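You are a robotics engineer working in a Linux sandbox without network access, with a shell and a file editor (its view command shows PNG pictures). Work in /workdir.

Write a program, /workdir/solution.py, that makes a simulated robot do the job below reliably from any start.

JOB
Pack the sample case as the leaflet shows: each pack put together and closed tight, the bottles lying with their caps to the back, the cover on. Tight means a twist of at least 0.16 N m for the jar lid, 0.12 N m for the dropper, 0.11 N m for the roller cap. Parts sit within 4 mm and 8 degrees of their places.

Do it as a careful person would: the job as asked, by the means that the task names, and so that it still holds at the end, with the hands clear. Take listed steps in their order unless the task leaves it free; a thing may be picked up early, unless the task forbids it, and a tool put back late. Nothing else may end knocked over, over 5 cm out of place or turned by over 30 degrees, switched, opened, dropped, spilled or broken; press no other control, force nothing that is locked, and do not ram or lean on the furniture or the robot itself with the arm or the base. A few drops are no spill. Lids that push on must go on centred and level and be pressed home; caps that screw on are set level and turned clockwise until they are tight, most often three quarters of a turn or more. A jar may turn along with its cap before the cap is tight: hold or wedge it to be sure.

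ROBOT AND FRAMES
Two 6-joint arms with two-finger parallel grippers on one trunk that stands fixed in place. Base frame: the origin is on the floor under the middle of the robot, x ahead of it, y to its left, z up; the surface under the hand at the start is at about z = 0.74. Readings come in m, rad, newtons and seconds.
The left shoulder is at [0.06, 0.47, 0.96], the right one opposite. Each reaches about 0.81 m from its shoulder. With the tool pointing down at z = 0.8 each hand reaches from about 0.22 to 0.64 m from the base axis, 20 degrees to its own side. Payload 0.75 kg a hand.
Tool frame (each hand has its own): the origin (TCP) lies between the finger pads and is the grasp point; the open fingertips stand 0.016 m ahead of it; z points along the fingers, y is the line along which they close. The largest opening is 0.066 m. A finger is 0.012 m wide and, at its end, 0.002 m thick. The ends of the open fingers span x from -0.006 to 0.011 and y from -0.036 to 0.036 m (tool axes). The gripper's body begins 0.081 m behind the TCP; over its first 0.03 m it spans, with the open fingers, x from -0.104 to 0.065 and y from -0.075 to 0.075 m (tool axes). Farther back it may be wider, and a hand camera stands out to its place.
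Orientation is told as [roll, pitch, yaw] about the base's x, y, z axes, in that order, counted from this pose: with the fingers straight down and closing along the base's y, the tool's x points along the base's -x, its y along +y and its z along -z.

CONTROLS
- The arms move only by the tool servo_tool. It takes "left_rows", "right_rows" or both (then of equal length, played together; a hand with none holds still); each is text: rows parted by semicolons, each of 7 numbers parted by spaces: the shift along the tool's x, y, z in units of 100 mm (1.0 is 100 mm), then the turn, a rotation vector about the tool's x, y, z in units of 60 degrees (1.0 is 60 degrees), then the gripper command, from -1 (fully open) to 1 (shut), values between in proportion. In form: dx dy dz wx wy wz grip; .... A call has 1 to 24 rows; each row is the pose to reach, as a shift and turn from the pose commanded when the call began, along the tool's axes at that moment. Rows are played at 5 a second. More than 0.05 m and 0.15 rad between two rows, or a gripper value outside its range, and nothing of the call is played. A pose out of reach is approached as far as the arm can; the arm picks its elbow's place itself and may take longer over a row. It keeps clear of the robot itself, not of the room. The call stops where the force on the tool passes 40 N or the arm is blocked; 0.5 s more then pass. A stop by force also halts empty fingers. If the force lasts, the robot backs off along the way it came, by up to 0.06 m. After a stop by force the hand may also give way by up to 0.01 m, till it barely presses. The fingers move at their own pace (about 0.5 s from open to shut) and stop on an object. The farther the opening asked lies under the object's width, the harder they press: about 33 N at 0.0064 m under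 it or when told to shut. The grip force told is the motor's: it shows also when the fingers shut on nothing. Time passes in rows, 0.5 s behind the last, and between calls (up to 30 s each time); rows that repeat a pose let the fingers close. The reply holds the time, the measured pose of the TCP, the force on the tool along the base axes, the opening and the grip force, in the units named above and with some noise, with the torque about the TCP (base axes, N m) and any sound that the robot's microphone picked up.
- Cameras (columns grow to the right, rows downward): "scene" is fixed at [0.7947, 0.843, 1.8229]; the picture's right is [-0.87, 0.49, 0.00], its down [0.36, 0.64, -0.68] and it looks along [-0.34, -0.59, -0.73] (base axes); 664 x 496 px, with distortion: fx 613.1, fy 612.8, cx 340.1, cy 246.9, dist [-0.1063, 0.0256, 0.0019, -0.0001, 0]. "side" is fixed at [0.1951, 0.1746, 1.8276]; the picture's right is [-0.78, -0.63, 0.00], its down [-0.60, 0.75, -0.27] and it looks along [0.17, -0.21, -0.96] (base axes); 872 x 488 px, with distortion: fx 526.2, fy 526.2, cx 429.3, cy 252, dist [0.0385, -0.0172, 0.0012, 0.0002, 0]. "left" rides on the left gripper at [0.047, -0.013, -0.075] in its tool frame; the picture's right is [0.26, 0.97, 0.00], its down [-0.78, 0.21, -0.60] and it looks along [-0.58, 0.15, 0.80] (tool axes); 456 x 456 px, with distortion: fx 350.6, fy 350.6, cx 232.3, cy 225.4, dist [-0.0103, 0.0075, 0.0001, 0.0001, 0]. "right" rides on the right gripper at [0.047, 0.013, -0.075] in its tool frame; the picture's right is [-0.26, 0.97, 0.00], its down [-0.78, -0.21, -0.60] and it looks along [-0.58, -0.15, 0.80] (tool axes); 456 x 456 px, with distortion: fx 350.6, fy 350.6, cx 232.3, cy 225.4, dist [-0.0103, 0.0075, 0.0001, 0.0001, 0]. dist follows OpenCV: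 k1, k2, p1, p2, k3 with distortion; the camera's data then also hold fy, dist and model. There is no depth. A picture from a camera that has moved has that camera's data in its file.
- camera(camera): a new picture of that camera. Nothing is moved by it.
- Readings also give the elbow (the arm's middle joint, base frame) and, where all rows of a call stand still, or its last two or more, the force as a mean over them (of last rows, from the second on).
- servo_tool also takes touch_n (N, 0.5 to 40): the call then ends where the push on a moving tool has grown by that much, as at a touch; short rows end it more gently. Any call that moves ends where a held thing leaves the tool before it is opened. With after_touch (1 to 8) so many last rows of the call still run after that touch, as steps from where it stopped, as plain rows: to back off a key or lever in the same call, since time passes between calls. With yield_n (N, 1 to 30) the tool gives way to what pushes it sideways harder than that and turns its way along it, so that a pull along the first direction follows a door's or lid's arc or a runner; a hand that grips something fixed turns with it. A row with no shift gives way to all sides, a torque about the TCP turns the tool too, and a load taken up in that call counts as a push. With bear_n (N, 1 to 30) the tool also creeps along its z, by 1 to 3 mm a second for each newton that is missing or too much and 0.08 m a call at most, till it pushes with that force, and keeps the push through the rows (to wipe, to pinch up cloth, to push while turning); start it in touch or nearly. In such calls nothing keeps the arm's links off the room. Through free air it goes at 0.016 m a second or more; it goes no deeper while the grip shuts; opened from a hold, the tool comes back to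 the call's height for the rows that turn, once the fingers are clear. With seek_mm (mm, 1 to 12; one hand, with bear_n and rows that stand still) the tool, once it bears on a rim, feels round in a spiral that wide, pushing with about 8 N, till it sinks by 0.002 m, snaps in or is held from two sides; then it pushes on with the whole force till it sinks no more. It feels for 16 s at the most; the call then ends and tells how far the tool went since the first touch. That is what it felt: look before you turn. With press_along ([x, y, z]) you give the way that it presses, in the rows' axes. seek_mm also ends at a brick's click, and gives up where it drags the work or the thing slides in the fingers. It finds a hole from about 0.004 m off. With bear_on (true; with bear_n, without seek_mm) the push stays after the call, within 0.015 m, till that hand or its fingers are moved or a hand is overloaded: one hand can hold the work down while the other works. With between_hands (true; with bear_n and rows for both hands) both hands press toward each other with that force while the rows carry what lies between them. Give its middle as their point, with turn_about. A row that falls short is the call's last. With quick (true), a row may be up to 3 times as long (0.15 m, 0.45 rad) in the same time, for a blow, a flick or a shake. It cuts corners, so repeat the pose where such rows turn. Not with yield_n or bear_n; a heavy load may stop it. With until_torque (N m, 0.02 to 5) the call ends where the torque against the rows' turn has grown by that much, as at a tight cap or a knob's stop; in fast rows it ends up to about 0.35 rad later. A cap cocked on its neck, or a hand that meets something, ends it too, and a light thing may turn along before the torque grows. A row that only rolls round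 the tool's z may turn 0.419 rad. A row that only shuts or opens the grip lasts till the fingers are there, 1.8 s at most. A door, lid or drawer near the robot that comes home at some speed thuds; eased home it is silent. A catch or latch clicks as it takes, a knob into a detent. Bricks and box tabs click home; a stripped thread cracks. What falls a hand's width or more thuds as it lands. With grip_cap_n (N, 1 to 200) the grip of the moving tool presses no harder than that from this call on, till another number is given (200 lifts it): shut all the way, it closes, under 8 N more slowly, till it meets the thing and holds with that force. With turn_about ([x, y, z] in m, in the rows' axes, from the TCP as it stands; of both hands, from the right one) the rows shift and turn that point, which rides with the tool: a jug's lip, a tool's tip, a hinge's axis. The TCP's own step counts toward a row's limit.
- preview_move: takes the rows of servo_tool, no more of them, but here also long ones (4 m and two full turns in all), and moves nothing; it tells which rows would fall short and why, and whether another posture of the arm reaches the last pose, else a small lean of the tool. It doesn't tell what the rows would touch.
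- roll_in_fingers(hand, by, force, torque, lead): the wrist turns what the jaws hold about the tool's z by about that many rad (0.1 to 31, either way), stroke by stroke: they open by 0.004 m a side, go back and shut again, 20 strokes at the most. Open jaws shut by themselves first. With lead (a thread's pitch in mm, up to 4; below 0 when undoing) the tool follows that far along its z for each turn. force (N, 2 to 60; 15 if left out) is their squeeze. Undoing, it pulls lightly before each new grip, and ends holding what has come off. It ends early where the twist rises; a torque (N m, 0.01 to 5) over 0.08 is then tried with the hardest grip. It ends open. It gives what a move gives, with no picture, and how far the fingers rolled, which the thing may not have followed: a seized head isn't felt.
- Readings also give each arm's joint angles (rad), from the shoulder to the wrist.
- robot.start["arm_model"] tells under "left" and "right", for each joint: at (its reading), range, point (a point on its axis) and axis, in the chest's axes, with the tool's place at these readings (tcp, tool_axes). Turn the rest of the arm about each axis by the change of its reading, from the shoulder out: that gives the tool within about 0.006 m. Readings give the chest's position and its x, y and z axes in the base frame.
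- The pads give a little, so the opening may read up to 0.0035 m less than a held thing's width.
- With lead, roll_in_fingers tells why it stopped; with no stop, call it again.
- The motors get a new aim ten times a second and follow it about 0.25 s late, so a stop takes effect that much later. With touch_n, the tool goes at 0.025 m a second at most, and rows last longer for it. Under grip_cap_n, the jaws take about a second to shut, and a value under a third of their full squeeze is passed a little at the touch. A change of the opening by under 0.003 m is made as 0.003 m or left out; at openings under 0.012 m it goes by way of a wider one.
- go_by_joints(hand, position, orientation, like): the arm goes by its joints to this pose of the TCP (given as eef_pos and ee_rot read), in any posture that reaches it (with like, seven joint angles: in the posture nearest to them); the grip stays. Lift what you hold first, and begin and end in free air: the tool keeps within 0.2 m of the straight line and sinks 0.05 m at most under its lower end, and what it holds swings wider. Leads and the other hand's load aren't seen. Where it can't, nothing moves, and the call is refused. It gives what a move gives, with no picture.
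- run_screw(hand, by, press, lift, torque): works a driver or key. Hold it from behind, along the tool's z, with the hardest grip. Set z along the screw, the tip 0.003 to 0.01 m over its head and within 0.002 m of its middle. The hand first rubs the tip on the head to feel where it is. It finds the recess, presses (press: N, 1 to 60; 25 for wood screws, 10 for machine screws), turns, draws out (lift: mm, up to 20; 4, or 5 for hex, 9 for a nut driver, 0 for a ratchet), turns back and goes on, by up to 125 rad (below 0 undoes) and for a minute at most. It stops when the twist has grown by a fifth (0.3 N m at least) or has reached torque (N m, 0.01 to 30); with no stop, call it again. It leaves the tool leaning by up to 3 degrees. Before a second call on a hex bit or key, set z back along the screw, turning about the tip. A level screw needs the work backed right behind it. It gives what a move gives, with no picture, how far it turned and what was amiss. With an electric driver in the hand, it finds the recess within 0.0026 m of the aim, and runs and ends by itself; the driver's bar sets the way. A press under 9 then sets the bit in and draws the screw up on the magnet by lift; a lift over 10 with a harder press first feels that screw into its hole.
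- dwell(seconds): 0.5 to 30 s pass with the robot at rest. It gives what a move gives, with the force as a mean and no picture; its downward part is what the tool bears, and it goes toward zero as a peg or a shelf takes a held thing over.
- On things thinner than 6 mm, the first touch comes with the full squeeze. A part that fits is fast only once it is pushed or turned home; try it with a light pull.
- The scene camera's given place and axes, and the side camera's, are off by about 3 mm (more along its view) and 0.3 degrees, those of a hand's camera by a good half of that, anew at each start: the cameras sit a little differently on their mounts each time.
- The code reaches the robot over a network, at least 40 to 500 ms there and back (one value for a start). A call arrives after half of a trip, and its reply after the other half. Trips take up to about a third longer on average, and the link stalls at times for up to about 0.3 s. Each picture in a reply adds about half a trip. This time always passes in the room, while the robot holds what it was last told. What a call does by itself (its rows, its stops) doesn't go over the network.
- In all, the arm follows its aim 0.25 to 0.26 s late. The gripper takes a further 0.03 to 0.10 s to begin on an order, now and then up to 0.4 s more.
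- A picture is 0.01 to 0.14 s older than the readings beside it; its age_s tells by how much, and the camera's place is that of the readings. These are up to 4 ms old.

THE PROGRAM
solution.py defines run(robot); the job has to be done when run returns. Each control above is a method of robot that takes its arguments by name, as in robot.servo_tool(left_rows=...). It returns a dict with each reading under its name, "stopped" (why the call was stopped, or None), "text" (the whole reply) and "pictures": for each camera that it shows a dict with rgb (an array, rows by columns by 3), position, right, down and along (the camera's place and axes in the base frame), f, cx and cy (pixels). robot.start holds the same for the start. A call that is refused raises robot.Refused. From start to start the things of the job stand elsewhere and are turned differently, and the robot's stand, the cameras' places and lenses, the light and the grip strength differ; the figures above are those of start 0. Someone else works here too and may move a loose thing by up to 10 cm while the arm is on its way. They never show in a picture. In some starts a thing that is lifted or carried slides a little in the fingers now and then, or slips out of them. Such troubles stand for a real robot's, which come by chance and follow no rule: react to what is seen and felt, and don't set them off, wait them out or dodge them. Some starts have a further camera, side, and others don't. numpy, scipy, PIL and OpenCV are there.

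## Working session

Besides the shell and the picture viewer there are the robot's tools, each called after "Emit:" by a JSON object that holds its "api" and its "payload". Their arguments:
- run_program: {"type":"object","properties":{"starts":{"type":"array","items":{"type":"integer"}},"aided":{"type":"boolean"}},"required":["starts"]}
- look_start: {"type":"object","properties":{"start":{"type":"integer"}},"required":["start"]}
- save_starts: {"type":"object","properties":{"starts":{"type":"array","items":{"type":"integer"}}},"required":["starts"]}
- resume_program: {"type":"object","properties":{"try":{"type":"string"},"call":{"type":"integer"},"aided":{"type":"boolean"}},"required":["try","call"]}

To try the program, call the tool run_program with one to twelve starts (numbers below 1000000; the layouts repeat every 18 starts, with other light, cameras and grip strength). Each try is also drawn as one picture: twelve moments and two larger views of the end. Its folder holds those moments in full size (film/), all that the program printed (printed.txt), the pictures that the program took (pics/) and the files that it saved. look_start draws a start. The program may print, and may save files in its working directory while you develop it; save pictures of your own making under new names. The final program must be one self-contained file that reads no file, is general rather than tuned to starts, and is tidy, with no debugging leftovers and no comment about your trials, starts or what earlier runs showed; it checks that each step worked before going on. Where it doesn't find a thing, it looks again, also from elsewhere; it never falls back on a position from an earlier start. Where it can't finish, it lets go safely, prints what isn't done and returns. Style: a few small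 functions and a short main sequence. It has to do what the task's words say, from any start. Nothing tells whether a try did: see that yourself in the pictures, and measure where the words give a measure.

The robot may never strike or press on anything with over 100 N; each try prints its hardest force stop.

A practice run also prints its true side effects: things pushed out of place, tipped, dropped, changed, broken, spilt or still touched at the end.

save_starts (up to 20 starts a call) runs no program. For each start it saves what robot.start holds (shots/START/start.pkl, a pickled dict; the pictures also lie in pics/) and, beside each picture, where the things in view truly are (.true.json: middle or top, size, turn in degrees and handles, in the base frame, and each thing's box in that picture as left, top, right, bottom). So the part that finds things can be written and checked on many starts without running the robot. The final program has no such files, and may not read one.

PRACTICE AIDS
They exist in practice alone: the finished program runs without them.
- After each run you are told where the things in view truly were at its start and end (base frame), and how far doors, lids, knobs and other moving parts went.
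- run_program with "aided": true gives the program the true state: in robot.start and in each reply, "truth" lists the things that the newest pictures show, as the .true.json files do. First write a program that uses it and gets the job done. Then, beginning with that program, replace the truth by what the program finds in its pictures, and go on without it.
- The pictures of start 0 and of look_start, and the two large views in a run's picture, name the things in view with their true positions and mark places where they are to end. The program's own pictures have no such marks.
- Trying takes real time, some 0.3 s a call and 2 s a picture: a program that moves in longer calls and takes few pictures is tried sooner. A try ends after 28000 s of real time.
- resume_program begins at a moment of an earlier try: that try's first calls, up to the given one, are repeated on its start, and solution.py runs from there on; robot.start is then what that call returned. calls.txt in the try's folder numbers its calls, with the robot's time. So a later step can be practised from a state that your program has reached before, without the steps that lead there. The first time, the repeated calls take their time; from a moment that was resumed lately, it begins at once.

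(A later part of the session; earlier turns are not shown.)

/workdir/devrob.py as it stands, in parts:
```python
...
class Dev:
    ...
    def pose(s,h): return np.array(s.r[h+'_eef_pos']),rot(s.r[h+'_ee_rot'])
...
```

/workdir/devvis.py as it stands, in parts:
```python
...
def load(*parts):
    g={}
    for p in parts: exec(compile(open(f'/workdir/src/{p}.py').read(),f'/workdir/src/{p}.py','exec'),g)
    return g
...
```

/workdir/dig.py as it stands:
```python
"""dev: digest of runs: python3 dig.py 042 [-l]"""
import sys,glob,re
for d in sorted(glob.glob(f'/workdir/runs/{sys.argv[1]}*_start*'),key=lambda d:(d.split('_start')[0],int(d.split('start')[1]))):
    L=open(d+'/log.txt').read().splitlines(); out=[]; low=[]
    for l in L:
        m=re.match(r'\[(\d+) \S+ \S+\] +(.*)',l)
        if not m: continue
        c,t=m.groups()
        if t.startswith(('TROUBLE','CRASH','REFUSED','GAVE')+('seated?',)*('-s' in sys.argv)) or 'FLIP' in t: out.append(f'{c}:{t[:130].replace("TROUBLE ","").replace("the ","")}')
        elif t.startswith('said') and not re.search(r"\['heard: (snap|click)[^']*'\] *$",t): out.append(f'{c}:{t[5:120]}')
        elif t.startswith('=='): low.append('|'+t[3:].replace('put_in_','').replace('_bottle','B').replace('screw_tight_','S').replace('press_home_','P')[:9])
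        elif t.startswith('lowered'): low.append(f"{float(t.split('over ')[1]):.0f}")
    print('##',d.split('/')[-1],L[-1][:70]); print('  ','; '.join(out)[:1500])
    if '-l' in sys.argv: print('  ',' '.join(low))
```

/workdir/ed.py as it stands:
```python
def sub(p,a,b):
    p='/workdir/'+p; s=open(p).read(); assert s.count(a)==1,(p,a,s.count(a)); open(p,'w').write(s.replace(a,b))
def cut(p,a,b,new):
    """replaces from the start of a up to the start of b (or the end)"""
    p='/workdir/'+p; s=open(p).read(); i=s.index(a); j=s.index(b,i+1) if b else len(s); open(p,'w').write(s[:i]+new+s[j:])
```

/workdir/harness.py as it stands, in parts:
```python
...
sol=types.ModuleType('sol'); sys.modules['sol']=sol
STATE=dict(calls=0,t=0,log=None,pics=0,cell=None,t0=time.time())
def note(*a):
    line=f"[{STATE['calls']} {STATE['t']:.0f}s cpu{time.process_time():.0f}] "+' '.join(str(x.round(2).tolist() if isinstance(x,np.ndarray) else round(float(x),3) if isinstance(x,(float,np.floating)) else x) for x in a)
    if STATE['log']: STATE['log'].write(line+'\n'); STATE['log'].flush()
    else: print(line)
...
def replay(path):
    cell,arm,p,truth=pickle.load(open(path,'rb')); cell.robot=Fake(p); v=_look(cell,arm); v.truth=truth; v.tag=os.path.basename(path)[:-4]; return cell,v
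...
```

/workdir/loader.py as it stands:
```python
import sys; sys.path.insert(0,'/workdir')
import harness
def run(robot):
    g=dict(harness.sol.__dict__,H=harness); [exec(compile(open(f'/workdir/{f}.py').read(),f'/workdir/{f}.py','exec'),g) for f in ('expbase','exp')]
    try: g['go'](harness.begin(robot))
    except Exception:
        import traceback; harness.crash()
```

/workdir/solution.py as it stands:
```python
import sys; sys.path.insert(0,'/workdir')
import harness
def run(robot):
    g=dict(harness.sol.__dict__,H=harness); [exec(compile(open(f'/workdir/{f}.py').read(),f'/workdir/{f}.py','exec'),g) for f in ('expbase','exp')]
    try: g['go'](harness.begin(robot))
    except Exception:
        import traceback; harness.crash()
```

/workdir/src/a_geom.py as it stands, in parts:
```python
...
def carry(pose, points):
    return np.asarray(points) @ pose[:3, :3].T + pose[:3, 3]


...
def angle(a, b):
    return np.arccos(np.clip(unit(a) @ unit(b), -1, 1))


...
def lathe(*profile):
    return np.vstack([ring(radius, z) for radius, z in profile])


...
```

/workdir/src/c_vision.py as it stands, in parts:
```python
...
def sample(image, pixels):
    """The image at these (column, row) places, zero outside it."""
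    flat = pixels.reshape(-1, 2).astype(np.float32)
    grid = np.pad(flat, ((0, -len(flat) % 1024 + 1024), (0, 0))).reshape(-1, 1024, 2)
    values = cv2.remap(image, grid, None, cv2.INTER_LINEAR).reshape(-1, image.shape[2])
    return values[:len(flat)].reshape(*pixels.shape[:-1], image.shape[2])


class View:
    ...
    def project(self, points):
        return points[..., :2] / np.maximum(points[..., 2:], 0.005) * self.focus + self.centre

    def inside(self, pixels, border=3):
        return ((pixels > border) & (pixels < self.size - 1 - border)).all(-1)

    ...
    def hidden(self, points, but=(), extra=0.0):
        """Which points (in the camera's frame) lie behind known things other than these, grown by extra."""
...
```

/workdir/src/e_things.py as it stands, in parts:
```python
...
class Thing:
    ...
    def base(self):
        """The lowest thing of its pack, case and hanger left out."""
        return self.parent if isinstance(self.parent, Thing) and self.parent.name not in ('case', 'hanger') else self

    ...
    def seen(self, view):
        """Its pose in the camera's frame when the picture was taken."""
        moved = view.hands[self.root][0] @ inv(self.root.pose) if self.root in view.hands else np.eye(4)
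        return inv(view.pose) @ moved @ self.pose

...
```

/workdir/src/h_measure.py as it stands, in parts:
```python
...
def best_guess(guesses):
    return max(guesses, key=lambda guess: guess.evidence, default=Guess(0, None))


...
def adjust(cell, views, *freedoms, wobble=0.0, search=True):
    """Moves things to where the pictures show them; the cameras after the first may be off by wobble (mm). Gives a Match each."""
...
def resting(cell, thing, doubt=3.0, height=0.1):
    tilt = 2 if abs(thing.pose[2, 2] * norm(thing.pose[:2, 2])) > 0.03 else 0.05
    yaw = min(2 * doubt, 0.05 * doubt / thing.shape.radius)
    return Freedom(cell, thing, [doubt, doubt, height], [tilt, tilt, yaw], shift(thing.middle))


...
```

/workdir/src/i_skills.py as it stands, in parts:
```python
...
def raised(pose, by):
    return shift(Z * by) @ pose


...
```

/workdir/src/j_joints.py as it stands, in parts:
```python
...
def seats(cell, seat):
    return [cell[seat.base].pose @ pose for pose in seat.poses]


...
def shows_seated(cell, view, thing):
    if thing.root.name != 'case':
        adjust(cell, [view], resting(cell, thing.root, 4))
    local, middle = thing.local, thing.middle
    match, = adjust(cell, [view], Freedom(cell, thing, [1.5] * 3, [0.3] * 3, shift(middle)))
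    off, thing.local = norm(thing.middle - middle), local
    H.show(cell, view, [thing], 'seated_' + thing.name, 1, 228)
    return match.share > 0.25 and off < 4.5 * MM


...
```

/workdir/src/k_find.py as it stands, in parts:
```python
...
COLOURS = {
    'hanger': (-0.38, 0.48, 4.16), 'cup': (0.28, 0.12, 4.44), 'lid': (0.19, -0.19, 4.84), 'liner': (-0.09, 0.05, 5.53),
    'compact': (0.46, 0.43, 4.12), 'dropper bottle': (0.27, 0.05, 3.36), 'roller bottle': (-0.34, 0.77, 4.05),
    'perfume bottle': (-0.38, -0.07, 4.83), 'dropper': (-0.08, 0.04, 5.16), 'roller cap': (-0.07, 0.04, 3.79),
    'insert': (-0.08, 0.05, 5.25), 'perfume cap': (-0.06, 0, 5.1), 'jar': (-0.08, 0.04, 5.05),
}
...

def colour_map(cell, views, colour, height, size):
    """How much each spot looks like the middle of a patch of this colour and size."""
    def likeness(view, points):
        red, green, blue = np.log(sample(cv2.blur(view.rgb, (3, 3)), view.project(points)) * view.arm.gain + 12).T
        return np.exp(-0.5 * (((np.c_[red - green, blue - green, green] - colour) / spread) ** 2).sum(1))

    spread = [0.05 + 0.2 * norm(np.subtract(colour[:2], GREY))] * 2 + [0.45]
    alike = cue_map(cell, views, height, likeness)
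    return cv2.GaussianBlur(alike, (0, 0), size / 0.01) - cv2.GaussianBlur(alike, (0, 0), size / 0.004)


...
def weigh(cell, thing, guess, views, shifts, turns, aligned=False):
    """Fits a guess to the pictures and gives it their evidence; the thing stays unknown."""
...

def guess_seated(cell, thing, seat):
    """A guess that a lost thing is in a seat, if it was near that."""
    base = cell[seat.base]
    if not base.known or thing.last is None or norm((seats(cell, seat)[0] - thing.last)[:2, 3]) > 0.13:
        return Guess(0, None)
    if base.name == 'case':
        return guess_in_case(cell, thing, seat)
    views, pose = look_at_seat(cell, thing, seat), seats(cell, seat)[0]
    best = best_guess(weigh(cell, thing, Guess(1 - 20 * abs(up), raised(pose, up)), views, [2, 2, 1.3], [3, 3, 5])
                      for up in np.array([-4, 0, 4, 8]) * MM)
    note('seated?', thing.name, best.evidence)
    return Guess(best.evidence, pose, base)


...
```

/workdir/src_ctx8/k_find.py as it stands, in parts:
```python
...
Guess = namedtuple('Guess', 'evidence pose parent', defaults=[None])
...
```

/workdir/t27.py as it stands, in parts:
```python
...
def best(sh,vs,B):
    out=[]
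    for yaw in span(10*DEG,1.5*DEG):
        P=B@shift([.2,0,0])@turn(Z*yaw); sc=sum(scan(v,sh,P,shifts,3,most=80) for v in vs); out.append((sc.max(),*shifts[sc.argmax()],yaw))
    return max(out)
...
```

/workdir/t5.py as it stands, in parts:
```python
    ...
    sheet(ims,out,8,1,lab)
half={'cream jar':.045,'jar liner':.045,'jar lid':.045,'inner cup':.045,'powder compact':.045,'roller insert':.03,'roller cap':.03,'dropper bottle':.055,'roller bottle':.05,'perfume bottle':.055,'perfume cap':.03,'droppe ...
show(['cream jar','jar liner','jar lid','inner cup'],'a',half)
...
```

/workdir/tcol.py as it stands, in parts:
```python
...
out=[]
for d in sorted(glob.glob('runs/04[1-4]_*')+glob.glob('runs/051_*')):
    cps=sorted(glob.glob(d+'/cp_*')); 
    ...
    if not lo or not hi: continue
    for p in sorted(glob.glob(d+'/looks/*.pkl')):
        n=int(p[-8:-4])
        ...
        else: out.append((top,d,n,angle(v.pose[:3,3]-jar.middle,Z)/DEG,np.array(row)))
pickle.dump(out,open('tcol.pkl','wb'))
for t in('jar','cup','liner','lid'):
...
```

```bash
cd /workdir; cat > tcol2.py <<'EOF'
import harness as H,glob,pickle,sys,numpy as np,collections
from sol import *
H.STATE['quiet']=1
out=[]
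PROBE={'dropper':('dropper bottle',78,4),'insert':('roller bottle',66,2.5),'roller cap':('roller bottle',72,2.5),'perfume cap':('perfume bottle',80,3)}
for d in sorted(glob.glob('runs/04[1-4]_*')+glob.glob('runs/05[12]_*')):
    for p in sorted(glob.glob(d+'/looks/*.pkl')):
        n=int(p[-8:-4])
        if n<150: continue
        cell,arm,pic,truth=pickle.load(open(p,'rb'))
        if arm is None or not hasattr(arm,'gain'): continue
        v=None
        for name,(bn,z,r) in PROBE.items():
            b=cell[bn]
            if not b.known or b.parent is not None or b.pose[2,2]<0.99: continue
            if norm((arm.pose@arm.mount)[:3,3]-b.middle)>0.3: continue
            t=truth.get(bn)
            if t and norm(b.middle-t['centre'])>0.005: continue
            if v is None: cell,v=H.replay(p); b=cell[bn]
            if name=='insert' and cell['roller cap'].parent is b: continue
            if name=='roller cap' and cell['insert'].parent is not b: continue
            pts=carry(b.seen(v),lathe((r/2,z),(r,z))*MM)
            if not (v.inside(v.project(pts),20)&~v.hidden(pts,cell.on(b),2*MM)).all(): continue
            m,=adjust(cell,[v],resting(cell,b))
            if m.share<0.3: continue
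            pts=carry(b.seen(v),lathe((r/2,z),(r,z))*MM)
            rr,g,bb=np.log(np.median(sample(v.rgb,v.project(pts))*v.arm.gain,0)+12)
            on=cell[name].parent is b; ev=None
            if not on:
                th=cell[name]; th.parent=th.local=None; pose=seats(cell,SEATS[name])[0]
                ev=best_guess(weigh(cell,th,Guess(1-20*abs(up),raised(pose,up)),[v],[2,2,1.3],[3,3,5]) for up in np.array([-4,0,4,8])*MM).evidence
            out.append((name,on,d,n,angle(v.pose[:3,3]-b.middle,Z)/DEG,np.array([rr-g,bb-g,g]),ev))
pickle.dump(out,open('tcol2.pkl','wb'))
for t in PROBE:
  for on in (0,1):
    a=np.array([o[5] for o in out if o[0]==t and o[1]==on]); 
    if len(a): print(t,on,len(a),np.percentile(a,[0,5,50,95,100],axis=0).round(2).T.tolist(),'' if on else np.percentile([o[6] for o in out if o[0]==t and not o[1]],[50,90,100]).round(1))
EOF
time timeout 570 python3 tcol2.py
```

```text
dropper 0 25 [[-0.07, -0.04, 0.1, 0.54, 0.66], [-0.38, -0.16, 0.01, 0.14, 0.17], [3.35, 3.4, 3.65, 4.09, 4.5]] [0.4 0.9 1.5]
dropper 1 4 [[-0.1, -0.1, -0.08, -0.04, -0.04], [-0.06, -0.06, -0.01, 0.03, 0.03], [4.71, 4.74, 4.93, 5.12, 5.15]] 
insert 0 26 [[-0.43, -0.43, -0.34, -0.09, -0.06], [0.07, 0.15, 0.48, 0.74, 0.75], [3.93, 3.97, 4.28, 4.92, 5.02]] [1.4 1.8 2.2]
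insert 1 6 [[-0.12, -0.12, -0.11, -0.1, -0.09], [-0.0, -0.0, 0.03, 0.06, 0.07], [4.94, 4.97, 5.41, 5.49, 5.5]] 
roller cap 0 6 [[-0.11, -0.11, -0.1, -0.09, -0.09], [-0.02, -0.02, 0.0, 0.02, 0.02], [4.97, 4.97, 5.05, 5.13, 5.14]] [0.3 1.5 1.7]
roller cap 1 6 [[-0.09, -0.08, -0.07, -0.04, -0.04], [-0.06, -0.05, 0.01, 0.04, 0.04], [3.44, 3.45, 3.69, 4.6, 4.75]] 
perfume cap 0 26 [[-0.16, -0.1, -0.08, -0.06, -0.04], [-0.1, -0.07, -0.02, 0.0, 0.09], [3.26, 4.79, 5.1, 5.53, 5.61]] [0.5 1.4 1.6]
perfume cap 1 6 [[-0.11, -0.11, -0.07, -0.03, -0.03], [-0.08, -0.07, -0.03, 0.03, 0.03], [2.74, 2.9, 3.79, 5.14, 5.19]] 
real	0m19.972s
user	0m12.398s
sys	0m1.450s
```

```bash
cd /workdir; python3 - <<'EOF'
from ed import sub
sub('src/k_find.py','''def colour_map(cell, views, colour, height, size):
    """How much each spot looks like the middle of a patch of this colour and size."""
    def likeness(view, points):
        red, green, blue = np.log(sample(cv2.blur(view.rgb, (3, 3)), view.project(points)) * view.arm.gain + 12).T
        return np.exp(-0.5 * (((np.c_[red - green, blue - green, green] - colour) / spread) ** 2).sum(1))
''','''def tints(view, points):
    """What a view shows at these points (in the camera's frame), in the terms of COLOURS."""
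    red, green, blue = np.log(sample(cv2.blur(view.rgb, (3, 3)), view.project(points)) * view.arm.gain + 12).T
    return np.c_[red - green, blue - green, green]


def colour_map(cell, views, colour, height, size):
    """How much each spot looks like the middle of a patch of this colour and size."""
    def likeness(view, points):
        return np.exp(-0.5 * (((tints(view, points) - colour) / spread) ** 2).sum(1))
''')
sub('src/k_find.py','''def guess_seated(cell, thing, seat):''','''COVERS = {'cup': ('jar', 12, 35), 'liner': ('cup', 12, 35), 'lid': ('liner', 12, 35), 'insert': ('roller bottle', 2.5, 66)}


def shows_gap(cell, views, thing, base):
    """Whether the mouth of the base has the colour of the part that this one should cover, whose outline is much the same."""
    if thing.name not in COVERS:
        return False
    under, radius, height = COVERS[thing.name]
    found = []
    for view in views:
        points = carry(base.seen(view), lathe((radius / 2, height), (radius, height)) * MM)
        found += list(tints(view, points)[view.inside(view.project(points)) & ~view.hidden(points, cell.on(base), 2 * MM)])
    own, other = (norm((np.reshape(found, (-1, 3)) - COLOURS[name]) * [1, 1, 0.25], axis=1) for name in (thing.name, under))
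    note('    gap?', thing.name, len(found), (other < own).sum())
    return (other < own).sum() > 0.6 * len(found)


def guess_seated(cell, thing, seat):''')
sub('src/k_find.py','''    return Guess(best.evidence, pose, base)''','''    return Guess(0 if shows_gap(cell, views, thing, base) else best.evidence, pose, base)''')
sub('src/j_joints.py','''    return match.share > 0.25 and off < 4.5 * MM''','''    return match.share > 0.25 and off < 4.5 * MM and not shows_gap(cell, [view], thing, thing.parent)''')
EOF
cat > tcol3.py <<'EOF'
import harness as H,glob,pickle,sys,numpy as np,collections
import sol
from sol import *
H.STATE['quiet']=1; sol.note=lambda *a:None
c=collections.Counter()
order=['jar','cup','liner','lid']
for top,d,n,a,row in pickle.load(open('tcol.pkl','rb')):
    cell,v=H.replay(f'{d}/looks/{n:04d}.pkl'); k=order.index(top)
    if k: c[top,'on',bool(shows_gap(cell,[v],cell[top],cell['jar']))]+=1
    if k<3: c[order[k+1],'off',bool(shows_gap(cell,[v],cell[order[k+1]],cell['jar']))]+=1
for name,on,d,n,*_ in pickle.load(open('tcol2.pkl','rb')):
    if name=='insert':
        cell,v=H.replay(f'{d}/looks/{n:04d}.pkl'); adjust(cell,[v],resting(cell,cell['roller bottle'])); c[name,'on' if on else 'off',bool(shows_gap(cell,[v],cell[name],cell['roller bottle']))]+=1
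print(sorted(c.items()))
EOF
python3 tcol3.py
```

```text
[(('cup', 'off', True), 26), (('cup', 'on', False), 48), (('insert', 'off', False), 5), (('insert', 'off', True), 21), (('insert', 'on', False), 6), (('lid', 'off', True), 42), (('lid', 'on', False), 40), (('liner', 'off', True), 48), (('liner', 'on', False), 42)]
```

```bash
cd /workdir; python3 build.py; rm -rf src_ctx12; cp -r src src_ctx12; cp loader.py solution.py
```

```text
used once: ['__getitem__']
2252 lines; over 130: 0 longest 130
```

Emit:
{"api": "run_program", "payload": {"starts": [136,137,138,139,141,127,129,131,132,133,135], "aided": true}}

```text
start 136: the program ran to its end; ended at 2321 s after 1385 calls; force stops 0; side effects: none; picture: runs/055_start136/film.png
truly, at the start (base frame, m): cream jar middle [0.383, 0.384, 0.766], turned 155.0 degrees; inner cup middle [0.412, 0.272, 0.764], turned -90.0 degrees; jar liner middle [0.398, 0.16, 0.754], turned -24.0 degrees; dropper bottle middle [0.455, -0.524, 0.756], turned -179.0 degrees; roller bottle middle [0.597, -0.293, 0.781], turned 3.0 degrees; perfume bottle middle [0.397, -0.14, 0.791], turned -150.0 degrees; powder compact middle [0.391, -0.059, 0.759], turned -41.0 degrees; case cover middle [0.557, 0.26, 0.787], turned -90.0 degrees; jar lid middle [0.385, 0.076, 0.758], turned -32.0 degrees; dropper middle [0.587, -0.23, 0.809], turned -90.0 degrees; roller insert middle [0.387, -0.456, 0.757], turned -79.0 degrees; roller cap middle [0.469, -0.348, 0.76], turned 123.0 degrees; perfume cap middle [0.553, -0.499, 0.751], turned -179.0 degrees; kitting board middle [0.502, -0.03, 0.745], turned -90.0 degrees; sample case middle [0.547, -0.03, 0.763], turned -90.0 degrees; dropper hanger middle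 [0.587, -0.23, 0.782], turned -90.0 degrees
truly, at the end (base frame, m): cream jar middle [0.578, 0.051, 0.778], turned -21.0 degrees; inner cup middle [0.578, 0.051, 0.781], turned -132.0 degrees; jar liner middle [0.578, 0.051, 0.793], turned -92.0 degrees; dropper bottle middle [0.53, -0.015, 0.779], turned -90.0 degrees; roller bottle middle [0.537, -0.063, 0.777], turned 146.0 degrees; perfume bottle middle [0.545, -0.116, 0.776], turned -89.0 degrees; powder compact middle [0.506, 0.051, 0.776], turned 1.0 degrees; case cover middle [0.545, -0.033, 0.793], turned -89.0 degrees; jar lid middle [0.578, 0.051, 0.793], turned 17.0 degrees; dropper middle [0.55, -0.015, 0.779], turned 90.0 degrees; roller insert middle [0.57, -0.062, 0.777], turned 91.0 degrees; roller cap middle [0.571, -0.062, 0.777], turned -89.0 degrees; perfume cap middle [0.578, -0.116, 0.776], turned 91.0 degrees
Setback: the liner is not where it was.
Setback: found no way to set the dropper bottle down.
Setback: the dropper bottle slipped out of the right hand.

start 137: the program ran to its end; ended at 2698 s after 1513 calls; force stops 1, the hardest at 40 N; side effects: none; picture: runs/055_start137/film.png
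truly, at the start (base frame, m): cream jar middle [0.314, 0.474, 0.763], turned -32.0 degrees; inner cup middle [0.361, 0.351, 0.764], turned 141.0 degrees; jar liner middle [0.318, 0.165, 0.754], turned -23.0 degrees; dropper bottle middle [0.444, -0.259, 0.788], turned 146.0 degrees; roller bottle middle [0.357, -0.291, 0.781], turned -112.0 degrees; perfume bottle middle [0.389, -0.355, 0.791], turned 177.0 degrees; powder compact middle [0.436, -0.158, 0.759], turned 1.0 degrees; case cover middle [0.519, 0.37, 0.787], turned 93.0 degrees; jar lid middle [0.369, 0.034, 0.758], turned -148.0 degrees; dropper middle [0.537, -0.18, 0.809], turned -90.0 degrees; roller insert middle [0.417, -0.407, 0.757], turned 84.0 degrees; roller cap middle [0.345, -0.412, 0.76], turned -111.0 degrees; perfume cap middle [0.415, -0.315, 0.763], turned -90.0 degrees; dropper hanger middle [0.537, -0.18, 0.782], turned -90.0 degrees; kitting board middle [0.452, 0.02, 0.745], turned -90.0 degrees; sample case middle [0.497, 0.02, 0.763], turned -90.0 degrees
truly, at the end (base frame, m): cream jar middle [0.535, 0.1, 0.778], turned -150.0 degrees; inner cup middle [0.535, 0.1, 0.781], turned 98.0 degrees; jar liner middle [0.535, 0.1, 0.793], turned 58.0 degrees; dropper bottle middle [0.487, 0.034, 0.779], turned -89.0 degrees; roller bottle middle [0.493, -0.012, 0.777], turned -90.0 degrees; perfume bottle middle [0.499, -0.067, 0.776], turned 90.0 degrees; powder compact middle [0.463, 0.101, 0.776], turned -180.0 degrees; case cover middle [0.501, 0.016, 0.793], turned -90.0 degrees; jar lid middle [0.535, 0.1, 0.793], turned -89.0 degrees; dropper middle [0.507, 0.035, 0.779], turned 91.0 degrees; roller insert middle [0.526, -0.012, 0.777], turned 90.0 degrees; roller cap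 middle [0.527, -0.012, 0.777], turned -90.0 degrees; perfume cap middle [0.532, -0.067, 0.776], turned -90.0 degrees; dropper hanger middle [0.537, -0.18, 0.782], turned -90.0 degrees
Setback: the cover did not go into its seat.
Setback: the cover did not go into its seat.
Setback: the cover is not where it was.
Setback: the left arm was stopped: stopped in row 2 (left hand): the force on the tool passed its limit at 40 N (the readings are from after the stop); the commanded pose is now the measured one.

start 138: the program ran to its end; ended at 2784 s after 1649 calls; force stops 1, the hardest at 48 N; side effects: none; picture: runs/055_start138/film.png
truly, at the start (base frame, m): cream jar middle [0.429, 0.476, 0.762], turned 85.0 degrees; inner cup middle [0.364, 0.044, 0.764], turned -121.0 degrees; jar liner middle [0.393, 0.314, 0.754], turned -85.0 degrees; dropper bottle middle [0.425, -0.072, 0.788], turned 29.0 degrees; roller bottle middle [0.577, -0.357, 0.781], turned -160.0 degrees; perfume bottle middle [0.725, -0.277, 0.752], turned 91.0 degrees; powder compact middle [0.361, -0.175, 0.759], turned -170.0 degrees; case cover middle [0.557, 0.31, 0.787], turned -90.0 degrees; jar lid middle [0.376, 0.154, 0.758], turned -76.0 degrees; dropper middle [0.587, -0.18, 0.809], turned -90.0 degrees; roller insert middle [0.469, -0.285, 0.757], turned 134.0 degrees; roller cap middle [0.506, -0.138, 0.76], turned 83.0 degrees; perfume cap middle [0.376, -0.296, 0.763], turned -143.0 degrees; kitting board middle [0.502, 0.02, 0.745], turned -90.0 degrees; dropper hanger middle [0.587, -0.18, 0.782], turned -90.0 degrees; sample case middle [0.547, 0.02, 0.763], turned -90.0 degrees
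truly, at the end (base frame, m): cream jar middle [0.577, 0.105, 0.778], turned -136.0 degrees; inner cup middle [0.576, 0.105, 0.781], turned 61.0 degrees; jar liner middle [0.576, 0.106, 0.793], turned -64.0 degrees; dropper bottle middle [0.529, 0.038, 0.779], turned 92.0 degrees; roller bottle middle [0.535, -0.009, 0.777], turned -89.0 degrees; perfume bottle middle [0.542, -0.063, 0.776], turned -89.0 degrees; powder compact middle [0.506, 0.104, 0.776], turned 1.0 degrees; case cover middle [0.545, 0.02, 0.793], turned -89.0 degrees; jar lid middle [0.577, 0.105, 0.793], turned 133.0 degrees; dropper middle [0.548, 0.038, 0.779], turned 92.0 degrees; roller insert middle [0.569, -0.009, 0.777], turned 91.0 degrees; roller cap middle [0.569, -0.009, 0.777], turned -179.0 degrees; perfume cap middle [0.574, -0.063, 0.776], turned 91.0 degrees
Setback: the left arm was stopped: stopped in row 2 (left hand): the force on the tool passed its limit at 48 N (the readings are from after the stop); the commanded pose is now the measured one.
Setback: the cover is not where it was.
Setback: the dropper bottle is not where it was.
Setback: the perfume cap is not where it was.
Setback: the perfume bottle slipped out of the right hand.

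start 139: the program ran to its end; ended at 2749 s after 1702 calls; force stops 0; side effects: none; picture: runs/055_start139/film.png
truly, at the start (base frame, m): cream jar middle [0.31, 0.398, 0.766], turned 26.0 degrees; inner cup middle [0.359, -0.017, 0.764], turned -32.0 degrees; jar liner middle [0.306, 0.282, 0.754], turned -94.0 degrees; dropper bottle middle [0.3, -0.399, 0.788], turned 130.0 degrees; roller bottle middle [0.509, -0.397, 0.781], turned 139.0 degrees; perfume bottle middle [0.538, -0.311, 0.791], turned -30.0 degrees; powder compact middle [0.446, -0.227, 0.759], turned 35.0 degrees; case cover middle [0.561, 0.28, 0.787], turned 3.0 degrees; jar lid middle [0.329, 0.073, 0.758], turned -33.0 degrees; dropper middle [0.537, -0.23, 0.809], turned -90.0 degrees; roller insert middle [0.323, -0.451, 0.757], turned -57.0 degrees; roller cap middle [0.334, -0.224, 0.76], turned 91.0 degrees; perfume cap middle [0.479, -0.335, 0.763], turned 51.0 degrees; kitting board middle [0.452, -0.03, 0.745], turned -90.0 degrees; sample case middle [0.497, -0.03, 0.763], turned -90.0 degrees; dropper hanger middle [0.537, -0.23, 0.782], turned -90.0 degrees
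truly, at the end (base frame, m): cream jar middle [0.527, 0.052, 0.778], turned -91.0 degrees; inner cup middle [0.527, 0.052, 0.781], turned 54.0 degrees; jar liner middle [0.527, 0.051, 0.793], turned 155.0 degrees; dropper bottle middle [0.48, -0.016, 0.779], turned 90.0 degrees; roller bottle middle [0.488, -0.062, 0.777], turned -91.0 degrees; perfume bottle middle [0.494, -0.116, 0.776], turned -89.0 degrees; powder compact middle [0.455, 0.049, 0.776], turned -179.0 degrees; case cover middle [0.494, -0.034, 0.793], turned -89.0 degrees; jar lid middle [0.527, 0.052, 0.793], turned 15.0 degrees; dropper middle [0.499, -0.016, 0.779], turned 90.0 degrees; roller insert middle [0.521, -0.061, 0.777], turned -89.0 degrees; roller cap middle [0.522, -0.061, 0.777], turned 91.0 degrees; perfume cap middle [0.526, -0.116, 0.776], turned 91.0 degrees; dropper hanger middle [0.537, -0.23, 0.782], turned -90.0 degrees
Setback: the insert does not seem to be in its seat.
Setback: cannot find the insert.
Setback: cannot find the insert.
Setback: the compact is not where it was.

start 141: the program ran to its end; ended at 3154 s after 1789 calls; force stops 0; side effects: none; picture: runs/055_start141/film.png
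truly, at the start (base frame, m): cream jar middle [0.348, 0.349, 0.766], turned -173.0 degrees; inner cup middle [0.387, 0.272, 0.764], turned 177.0 degrees; jar liner middle [0.309, 0.167, 0.754], turned 63.0 degrees; dropper bottle middle [0.476, -0.225, 0.788], turned -3.0 degrees; roller bottle middle [0.43, -0.218, 0.781], turned -65.0 degrees; perfume bottle middle [0.299, -0.29, 0.791], turned -91.0 degrees; powder compact middle [0.577, -0.36, 0.759], turned -96.0 degrees; case cover middle [0.507, 0.26, 0.787], turned -90.0 degrees; jar lid middle [0.352, 0.058, 0.758], turned 79.0 degrees; dropper middle [0.537, -0.23, 0.809], turned -90.0 degrees; roller insert middle [0.485, -0.5, 0.748], turned 37.0 degrees; roller cap middle [0.471, -0.276, 0.76], turned -86.0 degrees; perfume cap middle [0.316, -0.38, 0.763], turned -53.0 degrees; kitting board middle [0.452, -0.03, 0.745], turned -90.0 degrees; sample case middle [0.497, -0.03, 0.763], turned -90.0 degrees; dropper hanger middle [0.537, -0.23, 0.782], turned -90.0 degrees
truly, at the end (base frame, m): cream jar middle [0.533, 0.052, 0.778], turned -75.0 degrees; inner cup middle [0.533, 0.053, 0.781], turned 132.0 degrees; jar liner middle [0.534, 0.053, 0.793], turned 40.0 degrees; dropper bottle middle [0.484, -0.013, 0.779], turned -90.0 degrees; roller bottle middle [0.491, -0.061, 0.777], turned 90.0 degrees; perfume bottle middle [0.496, -0.114, 0.776], turned 91.0 degrees; powder compact middle [0.461, 0.054, 0.776], turned -91.0 degrees; case cover middle [0.499, -0.03, 0.793], turned -90.0 degrees; jar lid middle [0.533, 0.052, 0.793], turned 74.0 degrees; dropper middle [0.504, -0.013, 0.779], turned -90.0 degrees; roller cap middle [0.525, -0.061, 0.777], turned 90.0 degrees; perfume cap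 middle [0.529, -0.113, 0.776], turned 91.0 degrees; dropper hanger middle [0.537, -0.23, 0.782], turned -90.0 degrees
Setback: cannot find the insert.
Setback: the insert is not where it was.
Setback: cannot find the insert.
Setback: cannot find the insert.
Setback: found no way to set the roller cap down.

start 127: the program ran to its end; ended at 2082 s after 1284 calls; force stops 0; side effects: none; picture: runs/055_start127/film.png
truly, at the start (base frame, m): cream jar middle [0.358, 0.328, 0.766], turned -90.0 degrees; inner cup middle [0.433, 0.33, 0.764], turned -121.0 degrees; jar liner middle [0.393, 0.237, 0.754], turned 29.0 degrees; dropper bottle middle [0.355, -0.383, 0.788], turned 110.0 degrees; roller bottle middle [0.377, -0.212, 0.781], turned 15.0 degrees; perfume bottle middle [0.521, -0.471, 0.752], turned 23.0 degrees; powder compact middle [0.413, 0.006, 0.759], turned 146.0 degrees; case cover middle [0.557, 0.31, 0.787], turned -90.0 degrees; jar lid middle [0.407, 0.16, 0.758], turned -90.0 degrees; dropper middle [0.587, -0.18, 0.809], turned -90.0 degrees; roller insert middle [0.531, -0.216, 0.757], turned 80.0 degrees; roller cap middle [0.402, -0.099, 0.76], turned 71.0 degrees; perfume cap middle [0.356, -0.32, 0.763], turned 159.0 degrees; kitting board middle [0.502, 0.02, 0.745], turned -90.0 degrees; sample case middle [0.547, 0.02, 0.763], turned -90.0 degrees; dropper hanger middle [0.587, -0.18, 0.782], turned -90.0 degrees
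truly, at the end (base frame, m): cream jar middle [0.577, 0.105, 0.778], turned -111.0 degrees; inner cup middle [0.578, 0.105, 0.781], turned -101.0 degrees; jar liner middle [0.578, 0.105, 0.793], turned -37.0 degrees; dropper bottle middle [0.53, 0.04, 0.779], turned 91.0 degrees; roller bottle middle [0.536, -0.009, 0.777], turned 91.0 degrees; perfume bottle middle [0.544, -0.063, 0.776], turned 91.0 degrees; powder compact middle [0.505, 0.105, 0.776], turned -179.0 degrees; case cover middle [0.545, 0.02, 0.793], turned -89.0 degrees; jar lid middle [0.577, 0.105, 0.793], turned 160.0 degrees; dropper middle [0.549, 0.04, 0.779], turned 91.0 degrees; roller insert middle [0.57, -0.008, 0.777], turned -89.0 degrees; roller cap middle [0.571, -0.008, 0.777], turned 90.0 degrees; perfume cap middle [0.576, -0.062, 0.776], turned -89.0 degrees

start 129: the program ran to its end; ended at 2424 s after 1400 calls; force stops 0; side effects: none; picture: runs/055_start129/film.png
truly, at the start (base frame, m): cream jar middle [0.373, 0.456, 0.766], turned 72.0 degrees; inner cup middle [0.316, 0.32, 0.764], turned -117.0 degrees; jar liner middle [0.362, 0.242, 0.754], turned -90.0 degrees; dropper bottle middle [0.396, -0.22, 0.788], turned -113.0 degrees; roller bottle middle [0.549, -0.358, 0.781], turned 69.0 degrees; perfume bottle middle [0.329, -0.065, 0.791], turned 6.0 degrees; powder compact middle [0.379, -0.341, 0.759], turned 10.0 degrees; case cover middle [0.56, 0.394, 0.787], turned 74.0 degrees; jar lid middle [0.342, 0.109, 0.758], turned -85.0 degrees; dropper middle [0.537, -0.18, 0.809], turned -90.0 degrees; roller insert middle [0.358, 0.013, 0.757], turned -37.0 degrees; roller cap middle [0.335, -0.21, 0.76], turned -115.0 degrees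; perfume cap middle [0.452, -0.385, 0.763], turned -23.0 degrees; dropper hanger middle [0.537, -0.18, 0.782], turned -90.0 degrees; kitting board middle [0.452, 0.02, 0.745], turned -90.0 degrees; sample case middle [0.497, 0.02, 0.763], turned -90.0 degrees
truly, at the end (base frame, m): cream jar middle [0.53, 0.103, 0.778], turned 121.0 degrees; inner cup middle [0.529, 0.102, 0.781], turned 14.0 degrees; jar liner middle [0.53, 0.102, 0.793], turned -170.0 degrees; dropper bottle middle [0.481, 0.037, 0.779], turned 90.0 degrees; roller bottle middle [0.487, -0.01, 0.777], turned 89.0 degrees; perfume bottle middle [0.493, -0.063, 0.776], turned -90.0 degrees; powder compact middle [0.457, 0.104, 0.776], turned -90.0 degrees; case cover middle [0.496, 0.02, 0.793], turned 90.0 degrees; jar lid middle [0.53, 0.103, 0.793], turned -74.0 degrees; dropper middle [0.5, 0.038, 0.779], turned 90.0 degrees; roller cap middle [0.521, -0.01, 0.777], turned 0.0 degrees; perfume cap middle [0.526, -0.063, 0.776], turned -90.0 degrees; dropper hanger middle [0.537, -0.18, 0.782], turned -90.0 degrees
Setback: the liner slipped out of the left hand.
Setback: the left arm cannot reach there.
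Setback: found no free way.
Setback: the perfume bottle did not go into its seat.

start 131: the program ran to its end; ended at 2840 s after 1825 calls; force stops 1, the hardest at 40 N; side effects: none; picture: runs/055_start131/film.png
truly, at the start (base frame, m): cream jar middle [0.368, 0.344, 0.766], turned -170.0 degrees; inner cup middle [0.428, 0.255, 0.764], turned -171.0 degrees; jar liner middle [0.367, 0.133, 0.754], turned 52.0 degrees; dropper bottle middle [0.386, -0.468, 0.788], turned -90.0 degrees; roller bottle middle [0.644, -0.332, 0.781], turned -39.0 degrees; perfume bottle middle [0.577, -0.344, 0.791], turned 136.0 degrees; powder compact middle [0.367, -0.3, 0.759], turned 37.0 degrees; case cover middle [0.557, 0.26, 0.787], turned -90.0 degrees; jar lid middle [0.413, 0.042, 0.758], turned 53.0 degrees; dropper middle [0.587, -0.23, 0.809], turned -90.0 degrees; roller insert middle [0.412, -0.147, 0.757], turned -70.0 degrees; roller cap middle [0.593, -0.427, 0.76], turned 80.0 degrees; perfume cap middle [0.378, -0.22, 0.763], turned -114.0 degrees; kitting board middle [0.502, -0.03, 0.745], turned -90.0 degrees; sample case middle [0.547, -0.03, 0.763], turned -90.0 degrees; dropper hanger middle [0.587, -0.23, 0.782], turned -90.0 degrees
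truly, at the end (base frame, m): cream jar middle [0.578, 0.053, 0.778], turned 64.0 degrees; inner cup middle [0.578, 0.053, 0.781], turned 93.0 degrees; jar liner middle [0.578, 0.053, 0.793], turned -19.0 degrees; dropper bottle middle [0.531, -0.015, 0.779], turned 91.0 degrees; roller bottle middle [0.404, -0.183, 0.781], turned -159.0 degrees; perfume bottle middle [0.577, -0.344, 0.791], turned 136.0 degrees; powder compact middle [0.367, -0.3, 0.759], turned 37.0 degrees; case cover middle [0.589, 0.282, 0.787], turned -90.0 degrees; jar lid middle [0.578, 0.053, 0.793], turned -28.0 degrees; dropper middle [0.551, -0.015, 0.779], turned 91.0 degrees; roller insert middle [0.406, -0.183, 0.82], turned -70.0 degrees; roller cap middle [0.593, -0.427, 0.76], turned 80.0 degrees; perfume cap middle [0.378, -0.22, 0.763], turned -114.0 degrees
Setback: the cover is not where it was.
Setback: the roller bottle is not where it was.
Setback: found no free way.
Setback: the insert does not seem to be in its seat.
Setback: the right arm was stopped: stopped in row 1 (right hand): the force on the tool passed its limit at 40 N (the readings are from after the stop); the commanded pose is now the measured one.
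Setback: the insert did not snap in.
Setback: the insert did not snap in.
Setback: the insert did not snap in.
Setback: cannot find the insert.
Setback: the insert did not snap in.
Setback: the insert did not snap in.
Setback: the insert did not snap in.
Setback: the insert did not snap in.
Stopped: the insert did not snap in. Not done: put_in (insert), press_home (insert), put_in (roller cap), screw_tight (roller cap), put_in (roller bottle), put_in (perfume cap), press_home (perfume cap), put_in (perfume bottle), put_in (compact), put_in (cover)

start 132: the program ran to its end; ended at 2567 s after 1321 calls; force stops 0; side effects: none; picture: runs/055_start132/film.png
truly, at the start (base frame, m): cream jar middle [0.379, 0.449, 0.766], turned 50.0 degrees; inner cup middle [0.409, 0.349, 0.764], turned 12.0 degrees; jar liner middle [0.366, 0.238, 0.754], turned -62.0 degrees; dropper bottle middle [0.474, -0.387, 0.788], turned 159.0 degrees; roller bottle middle [0.579, -0.236, 0.781], turned -135.0 degrees; perfume bottle middle [0.516, -0.331, 0.791], turned -42.0 degrees; powder compact middle [0.386, 0.115, 0.759], turned 153.0 degrees; case cover middle [0.557, 0.31, 0.787], turned -90.0 degrees; jar lid middle [0.417, 0.021, 0.758], turned 177.0 degrees; dropper middle [0.587, -0.18, 0.809], turned -90.0 degrees; roller insert middle [0.354, -0.275, 0.757], turned -130.0 degrees; roller cap middle [0.391, -0.12, 0.76], turned -24.0 degrees; perfume cap middle [0.549, -0.408, 0.763], turned 95.0 degrees; kitting board middle [0.502, 0.02, 0.745], turned -90.0 degrees; sample case middle [0.547, 0.02, 0.763], turned -90.0 degrees; dropper hanger middle [0.587, -0.18, 0.782], turned -90.0 degrees
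truly, at the end (base frame, m): cream jar middle [0.577, 0.103, 0.778], turned 126.0 degrees; inner cup middle [0.578, 0.103, 0.781], turned -14.0 degrees; jar liner middle [0.578, 0.102, 0.793], turned 88.0 degrees; dropper bottle middle [0.53, 0.038, 0.779], turned 91.0 degrees; roller bottle middle [0.537, -0.01, 0.777], turned 90.0 degrees; perfume bottle middle [0.544, -0.064, 0.776], turned -89.0 degrees; powder compact middle [0.505, 0.103, 0.776], turned -89.0 degrees; case cover middle [0.545, 0.019, 0.793], turned -89.0 degrees; jar lid middle [0.577, 0.103, 0.793], turned 148.0 degrees; dropper middle [0.549, 0.039, 0.779], turned -89.0 degrees; roller insert middle [0.57, -0.01, 0.777], turned 91.0 degrees; roller cap middle [0.571, -0.01, 0.777], turned 91.0 degrees; perfume cap middle [0.577, -0.064, 0.776], turned 91.0 degrees
Setback: the roller cap is not where it was.
Setback: the right arm cannot reach there.

start 133: the program ran to its end; ended at 2172 s after 1377 calls; force stops 0; side effects: none; picture: runs/055_start133/film.png
truly, at the start (base frame, m): cream jar middle [0.363, 0.4, 0.766], turned 170.0 degrees; inner cup middle [0.37, 0.288, 0.764], turned -104.0 degrees; jar liner middle [0.319, 0.042, 0.754], turned -170.0 degrees; dropper bottle middle [0.343, -0.531, 0.756], turned -177.0 degrees; roller bottle middle [0.519, -0.382, 0.781], turned -131.0 degrees; perfume bottle middle [0.5, -0.451, 0.791], turned 108.0 degrees; powder compact middle [0.396, -0.352, 0.759], turned 47.0 degrees; case cover middle [0.507, 0.26, 0.787], turned -90.0 degrees; jar lid middle [0.363, -0.108, 0.758], turned -10.0 degrees; dropper middle [0.537, -0.23, 0.809], turned -90.0 degrees; roller insert middle [0.429, -0.199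, 0.757], turned -128.0 degrees; roller cap middle [0.406, -0.428, 0.76], turned 96.0 degrees; perfume cap middle [0.462, -0.349, 0.763], turned -74.0 degrees; kitting board middle [0.452, -0.03, 0.745], turned -90.0 degrees; sample case middle [0.497, -0.03, 0.763], turned -90.0 degrees; dropper hanger middle [0.537, -0.23, 0.782], turned -90.0 degrees
truly, at the end (base frame, m): cream jar middle [0.529, 0.05, 0.778], turned 141.0 degrees; inner cup middle [0.529, 0.05, 0.781], turned -128.0 degrees; jar liner middle [0.529, 0.05, 0.793], turned 7.0 degrees; dropper bottle middle [0.48, -0.017, 0.779], turned -90.0 degrees; roller bottle middle [0.487, -0.063, 0.777], turned -90.0 degrees; perfume bottle middle [0.493, -0.117, 0.776], turned 90.0 degrees; powder compact middle [0.456, 0.049, 0.776], turned 0.0 degrees; case cover middle [0.495, -0.034, 0.793], turned -90.0 degrees; jar lid middle [0.529, 0.05, 0.793], turned 25.0 degrees; dropper middle [0.5, -0.017, 0.779], turned 90.0 degrees; roller insert middle [0.52, -0.063, 0.777], turned 91.0 degrees; roller cap middle [0.521, -0.063, 0.777], turned -89.0 degrees; perfume cap middle [0.526, -0.116, 0.776], turned -90.0 degrees; dropper hanger middle [0.537, -0.23, 0.782], turned -90.0 degrees
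Setback: found no place to stand the dropper bottle.

start 135: the program ran to its end; ended at 2149 s after 1261 calls; force stops 0; side effects: none; picture: runs/055_start135/film.png
truly, at the start (base frame, m): cream jar middle [0.297, 0.413, 0.766], turned -32.0 degrees; inner cup middle [0.513, 0.192, 0.764], turned 48.0 degrees; jar liner middle [0.289, 0.138, 0.754], turned -60.0 degrees; dropper bottle middle [0.392, -0.149, 0.788], turned 37.0 degrees; roller bottle middle [0.264, -0.253, 0.781], turned 116.0 degrees; perfume bottle middle [0.311, -0.074, 0.791], turned 41.0 degrees; powder compact middle [0.287, -0.409, 0.759], turned -12.0 degrees; case cover middle [0.455, 0.382, 0.787], turned 88.0 degrees; jar lid middle [0.297, 0.037, 0.758], turned 128.0 degrees; dropper middle [0.487, -0.18, 0.809], turned -90.0 degrees; roller insert middle [0.515, -0.368, 0.757], turned 38.0 degrees; roller cap middle [0.344, -0.417, 0.76], turned 4.0 degrees; perfume cap middle [0.453, -0.401, 0.763], turned 29.0 degrees; sample case middle [0.447, 0.02, 0.763], turned -90.0 degrees; kitting board middle [0.402, 0.02, 0.745], turned -90.0 degrees; dropper hanger middle [0.487, -0.18, 0.782], turned -90.0 degrees
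truly, at the end (base frame, m): cream jar middle [0.477, 0.099, 0.778], turned -63.0 degrees; inner cup middle [0.477, 0.099, 0.781], turned -171.0 degrees; dropper bottle middle [0.429, 0.03, 0.778], turned -89.0 degrees; roller bottle middle [0.436, -0.015, 0.777], turned -90.0 degrees; perfume bottle middle [0.443, -0.07, 0.776], turned -90.0 degrees; powder compact middle [0.406, 0.097, 0.776], turned -90.0 degrees; case cover middle [0.446, 0.014, 0.793], turned -89.0 degrees; jar lid middle [0.477, 0.099, 0.793], turned 123.0 degrees; dropper middle [0.449, 0.03, 0.778], turned -89.0 degrees; roller insert middle [0.469, -0.014, 0.777], turned 90.0 degrees; roller cap middle [0.47, -0.014, 0.777], turned -90.0 degrees; perfume cap middle [0.476, -0.07, 0.776], turned 90.0 degrees; dropper hanger middle [0.487, -0.18, 0.782], turned -90.0 degrees
Setback: the compact does not seem to be in its seat.
```

```bash
cd /workdir; mkdir -p logs; for d in runs/055*; do cp $d/log.txt logs/$(basename $d).txt; done; python3 dig.py 055 | cut -c1-1100
```

```text
## 055_start127 [1284 2082s cpu274] END left: []
   
## 055_start129 [1400 2424s cpu361] END left: []
   249:ends roller cap [[0.54, 0.13], [0.74, 0.0]] FLIP; 381:liner slipped out of left hand; 495:left arm cannot reach there; 880:found no free way; 1226:perfume bottle did not go into its seat
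## 055_start131 [1824 2840s cpu302] END left: [('put_in', 'insert'), ('press_home', 'i
   244:cover is not where it was; 816:roller bottle is not where it was; 883:found no free way; 886:servo_tool ["right hand out of reach, approached as far as the arm can: row 2 (row 2: the arm would meet the robot'; 886:REFUSED go_by_joints it found no way there; nothing moved {'hand': 'right', 'position': [0.32, -0.172, 0.839], 'orientation': [0.0; 935:insert does not seem to be in its seat; 979:servo_tool ['stopped in row 1 (right hand): the force on the tool passed its limit at 40 N (the readings are from a; 979:right arm was stopped: stopped in row 1 (right hand): force on tool passed its limit at 40 N (readings are; 1046:insert did not snap in; 1203:insert did not snap in; 1354:insert did not snap in; 1504:cannot find insert; 1599:insert did not snap in; 1629:insert did not snap in; 1793:insert did not snap in; 1821:insert did not snap in; 1823:CRASH Trouble insert did not snap in | press_in:173 < press_home:76 < work:162 < run:174
## 055_start132 [1321 2566s cpu250] END left: []
   248:ends roller cap [[0.67, 0.97], [0.76, 0.15]] FLIP; 252:roller cap is not where it was; 961:right arm cannot reach there
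## 055_start133 [1377 2172s cpu249] END left: []
   641:found no place to stand dropper bottle
## 055_start135 [1261 2149s cpu277] END left: []
   1148:compact does not seem to be in its seat
## 055_start136 [1385 2321s cpu278] END left: []
   369:liner is not where it was; 570:servo_tool ["right hand out of reach, approached as far as the arm can: row 1 (row 1: the arm can't take that pose ; 622:found no way to set dropper bottle down; 658:servo_tool ['stopped in row 3 (right hand): the held thing left the tool; the commanded pose is now the measured on; 658:dropper bottle slipped out of right hand
## 055_start137 [1513 2698s cpu294] END left: []
   247:ends roller cap [[0.43, 0.15], [0.62, 0.0]] FLIP; 1306:cover did not go into its seat; 1381:cover did not go into its seat; 1409:cover is not where it was; 1474:servo_tool ['stopped in row 2 (left hand): the force on the tool passed its limit at 40 N (the readings are from af; 1474:left arm was stopped: stopped in row 2 (left hand): force on tool passed its limit at 40 N (readings are f
## 055_start138 [1649 2784s cpu398] END left: []
   259:ends roller cap [[0.71, 0.12], [0.32, 0.02]] FLIP; 433:servo_tool ['stopped in row 2 (left hand): the force on the tool passed its limit at 48 N (the readings are from af; 433:left arm was stopped: stopped in row 2 (left hand): force on tool passed its limit at 48 N (readings are f; 448:cover is not where it was; 889:dropper bottle is not where it was; 1055:perfume cap is not where it was; 1309:servo_tool ['stopped in row 3 (right hand): the held thing left the tool; the commanded pose is now the measured on; 1309:perfume bottle slipped out of right hand
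## 055_start139 [1702 2749s cpu351] END left: []
   264:ends roller cap [[0.7, 0.08], [0.69, 0.01]] FLIP; 838:insert does not seem to be in its seat; 981:cannot find insert; 1160:cannot find insert; 1566:compact is not where it was
## 055_start141 [1789 3154s cpu507] END left: []
   227:ends roller cap [[0.0, 0.81], [0.74, 0.0]] FLIP; 333:cannot find insert; 585:insert is not where it was; 716:cannot find insert; 849:cannot find insert; 1352:found no way to set roller cap down
```

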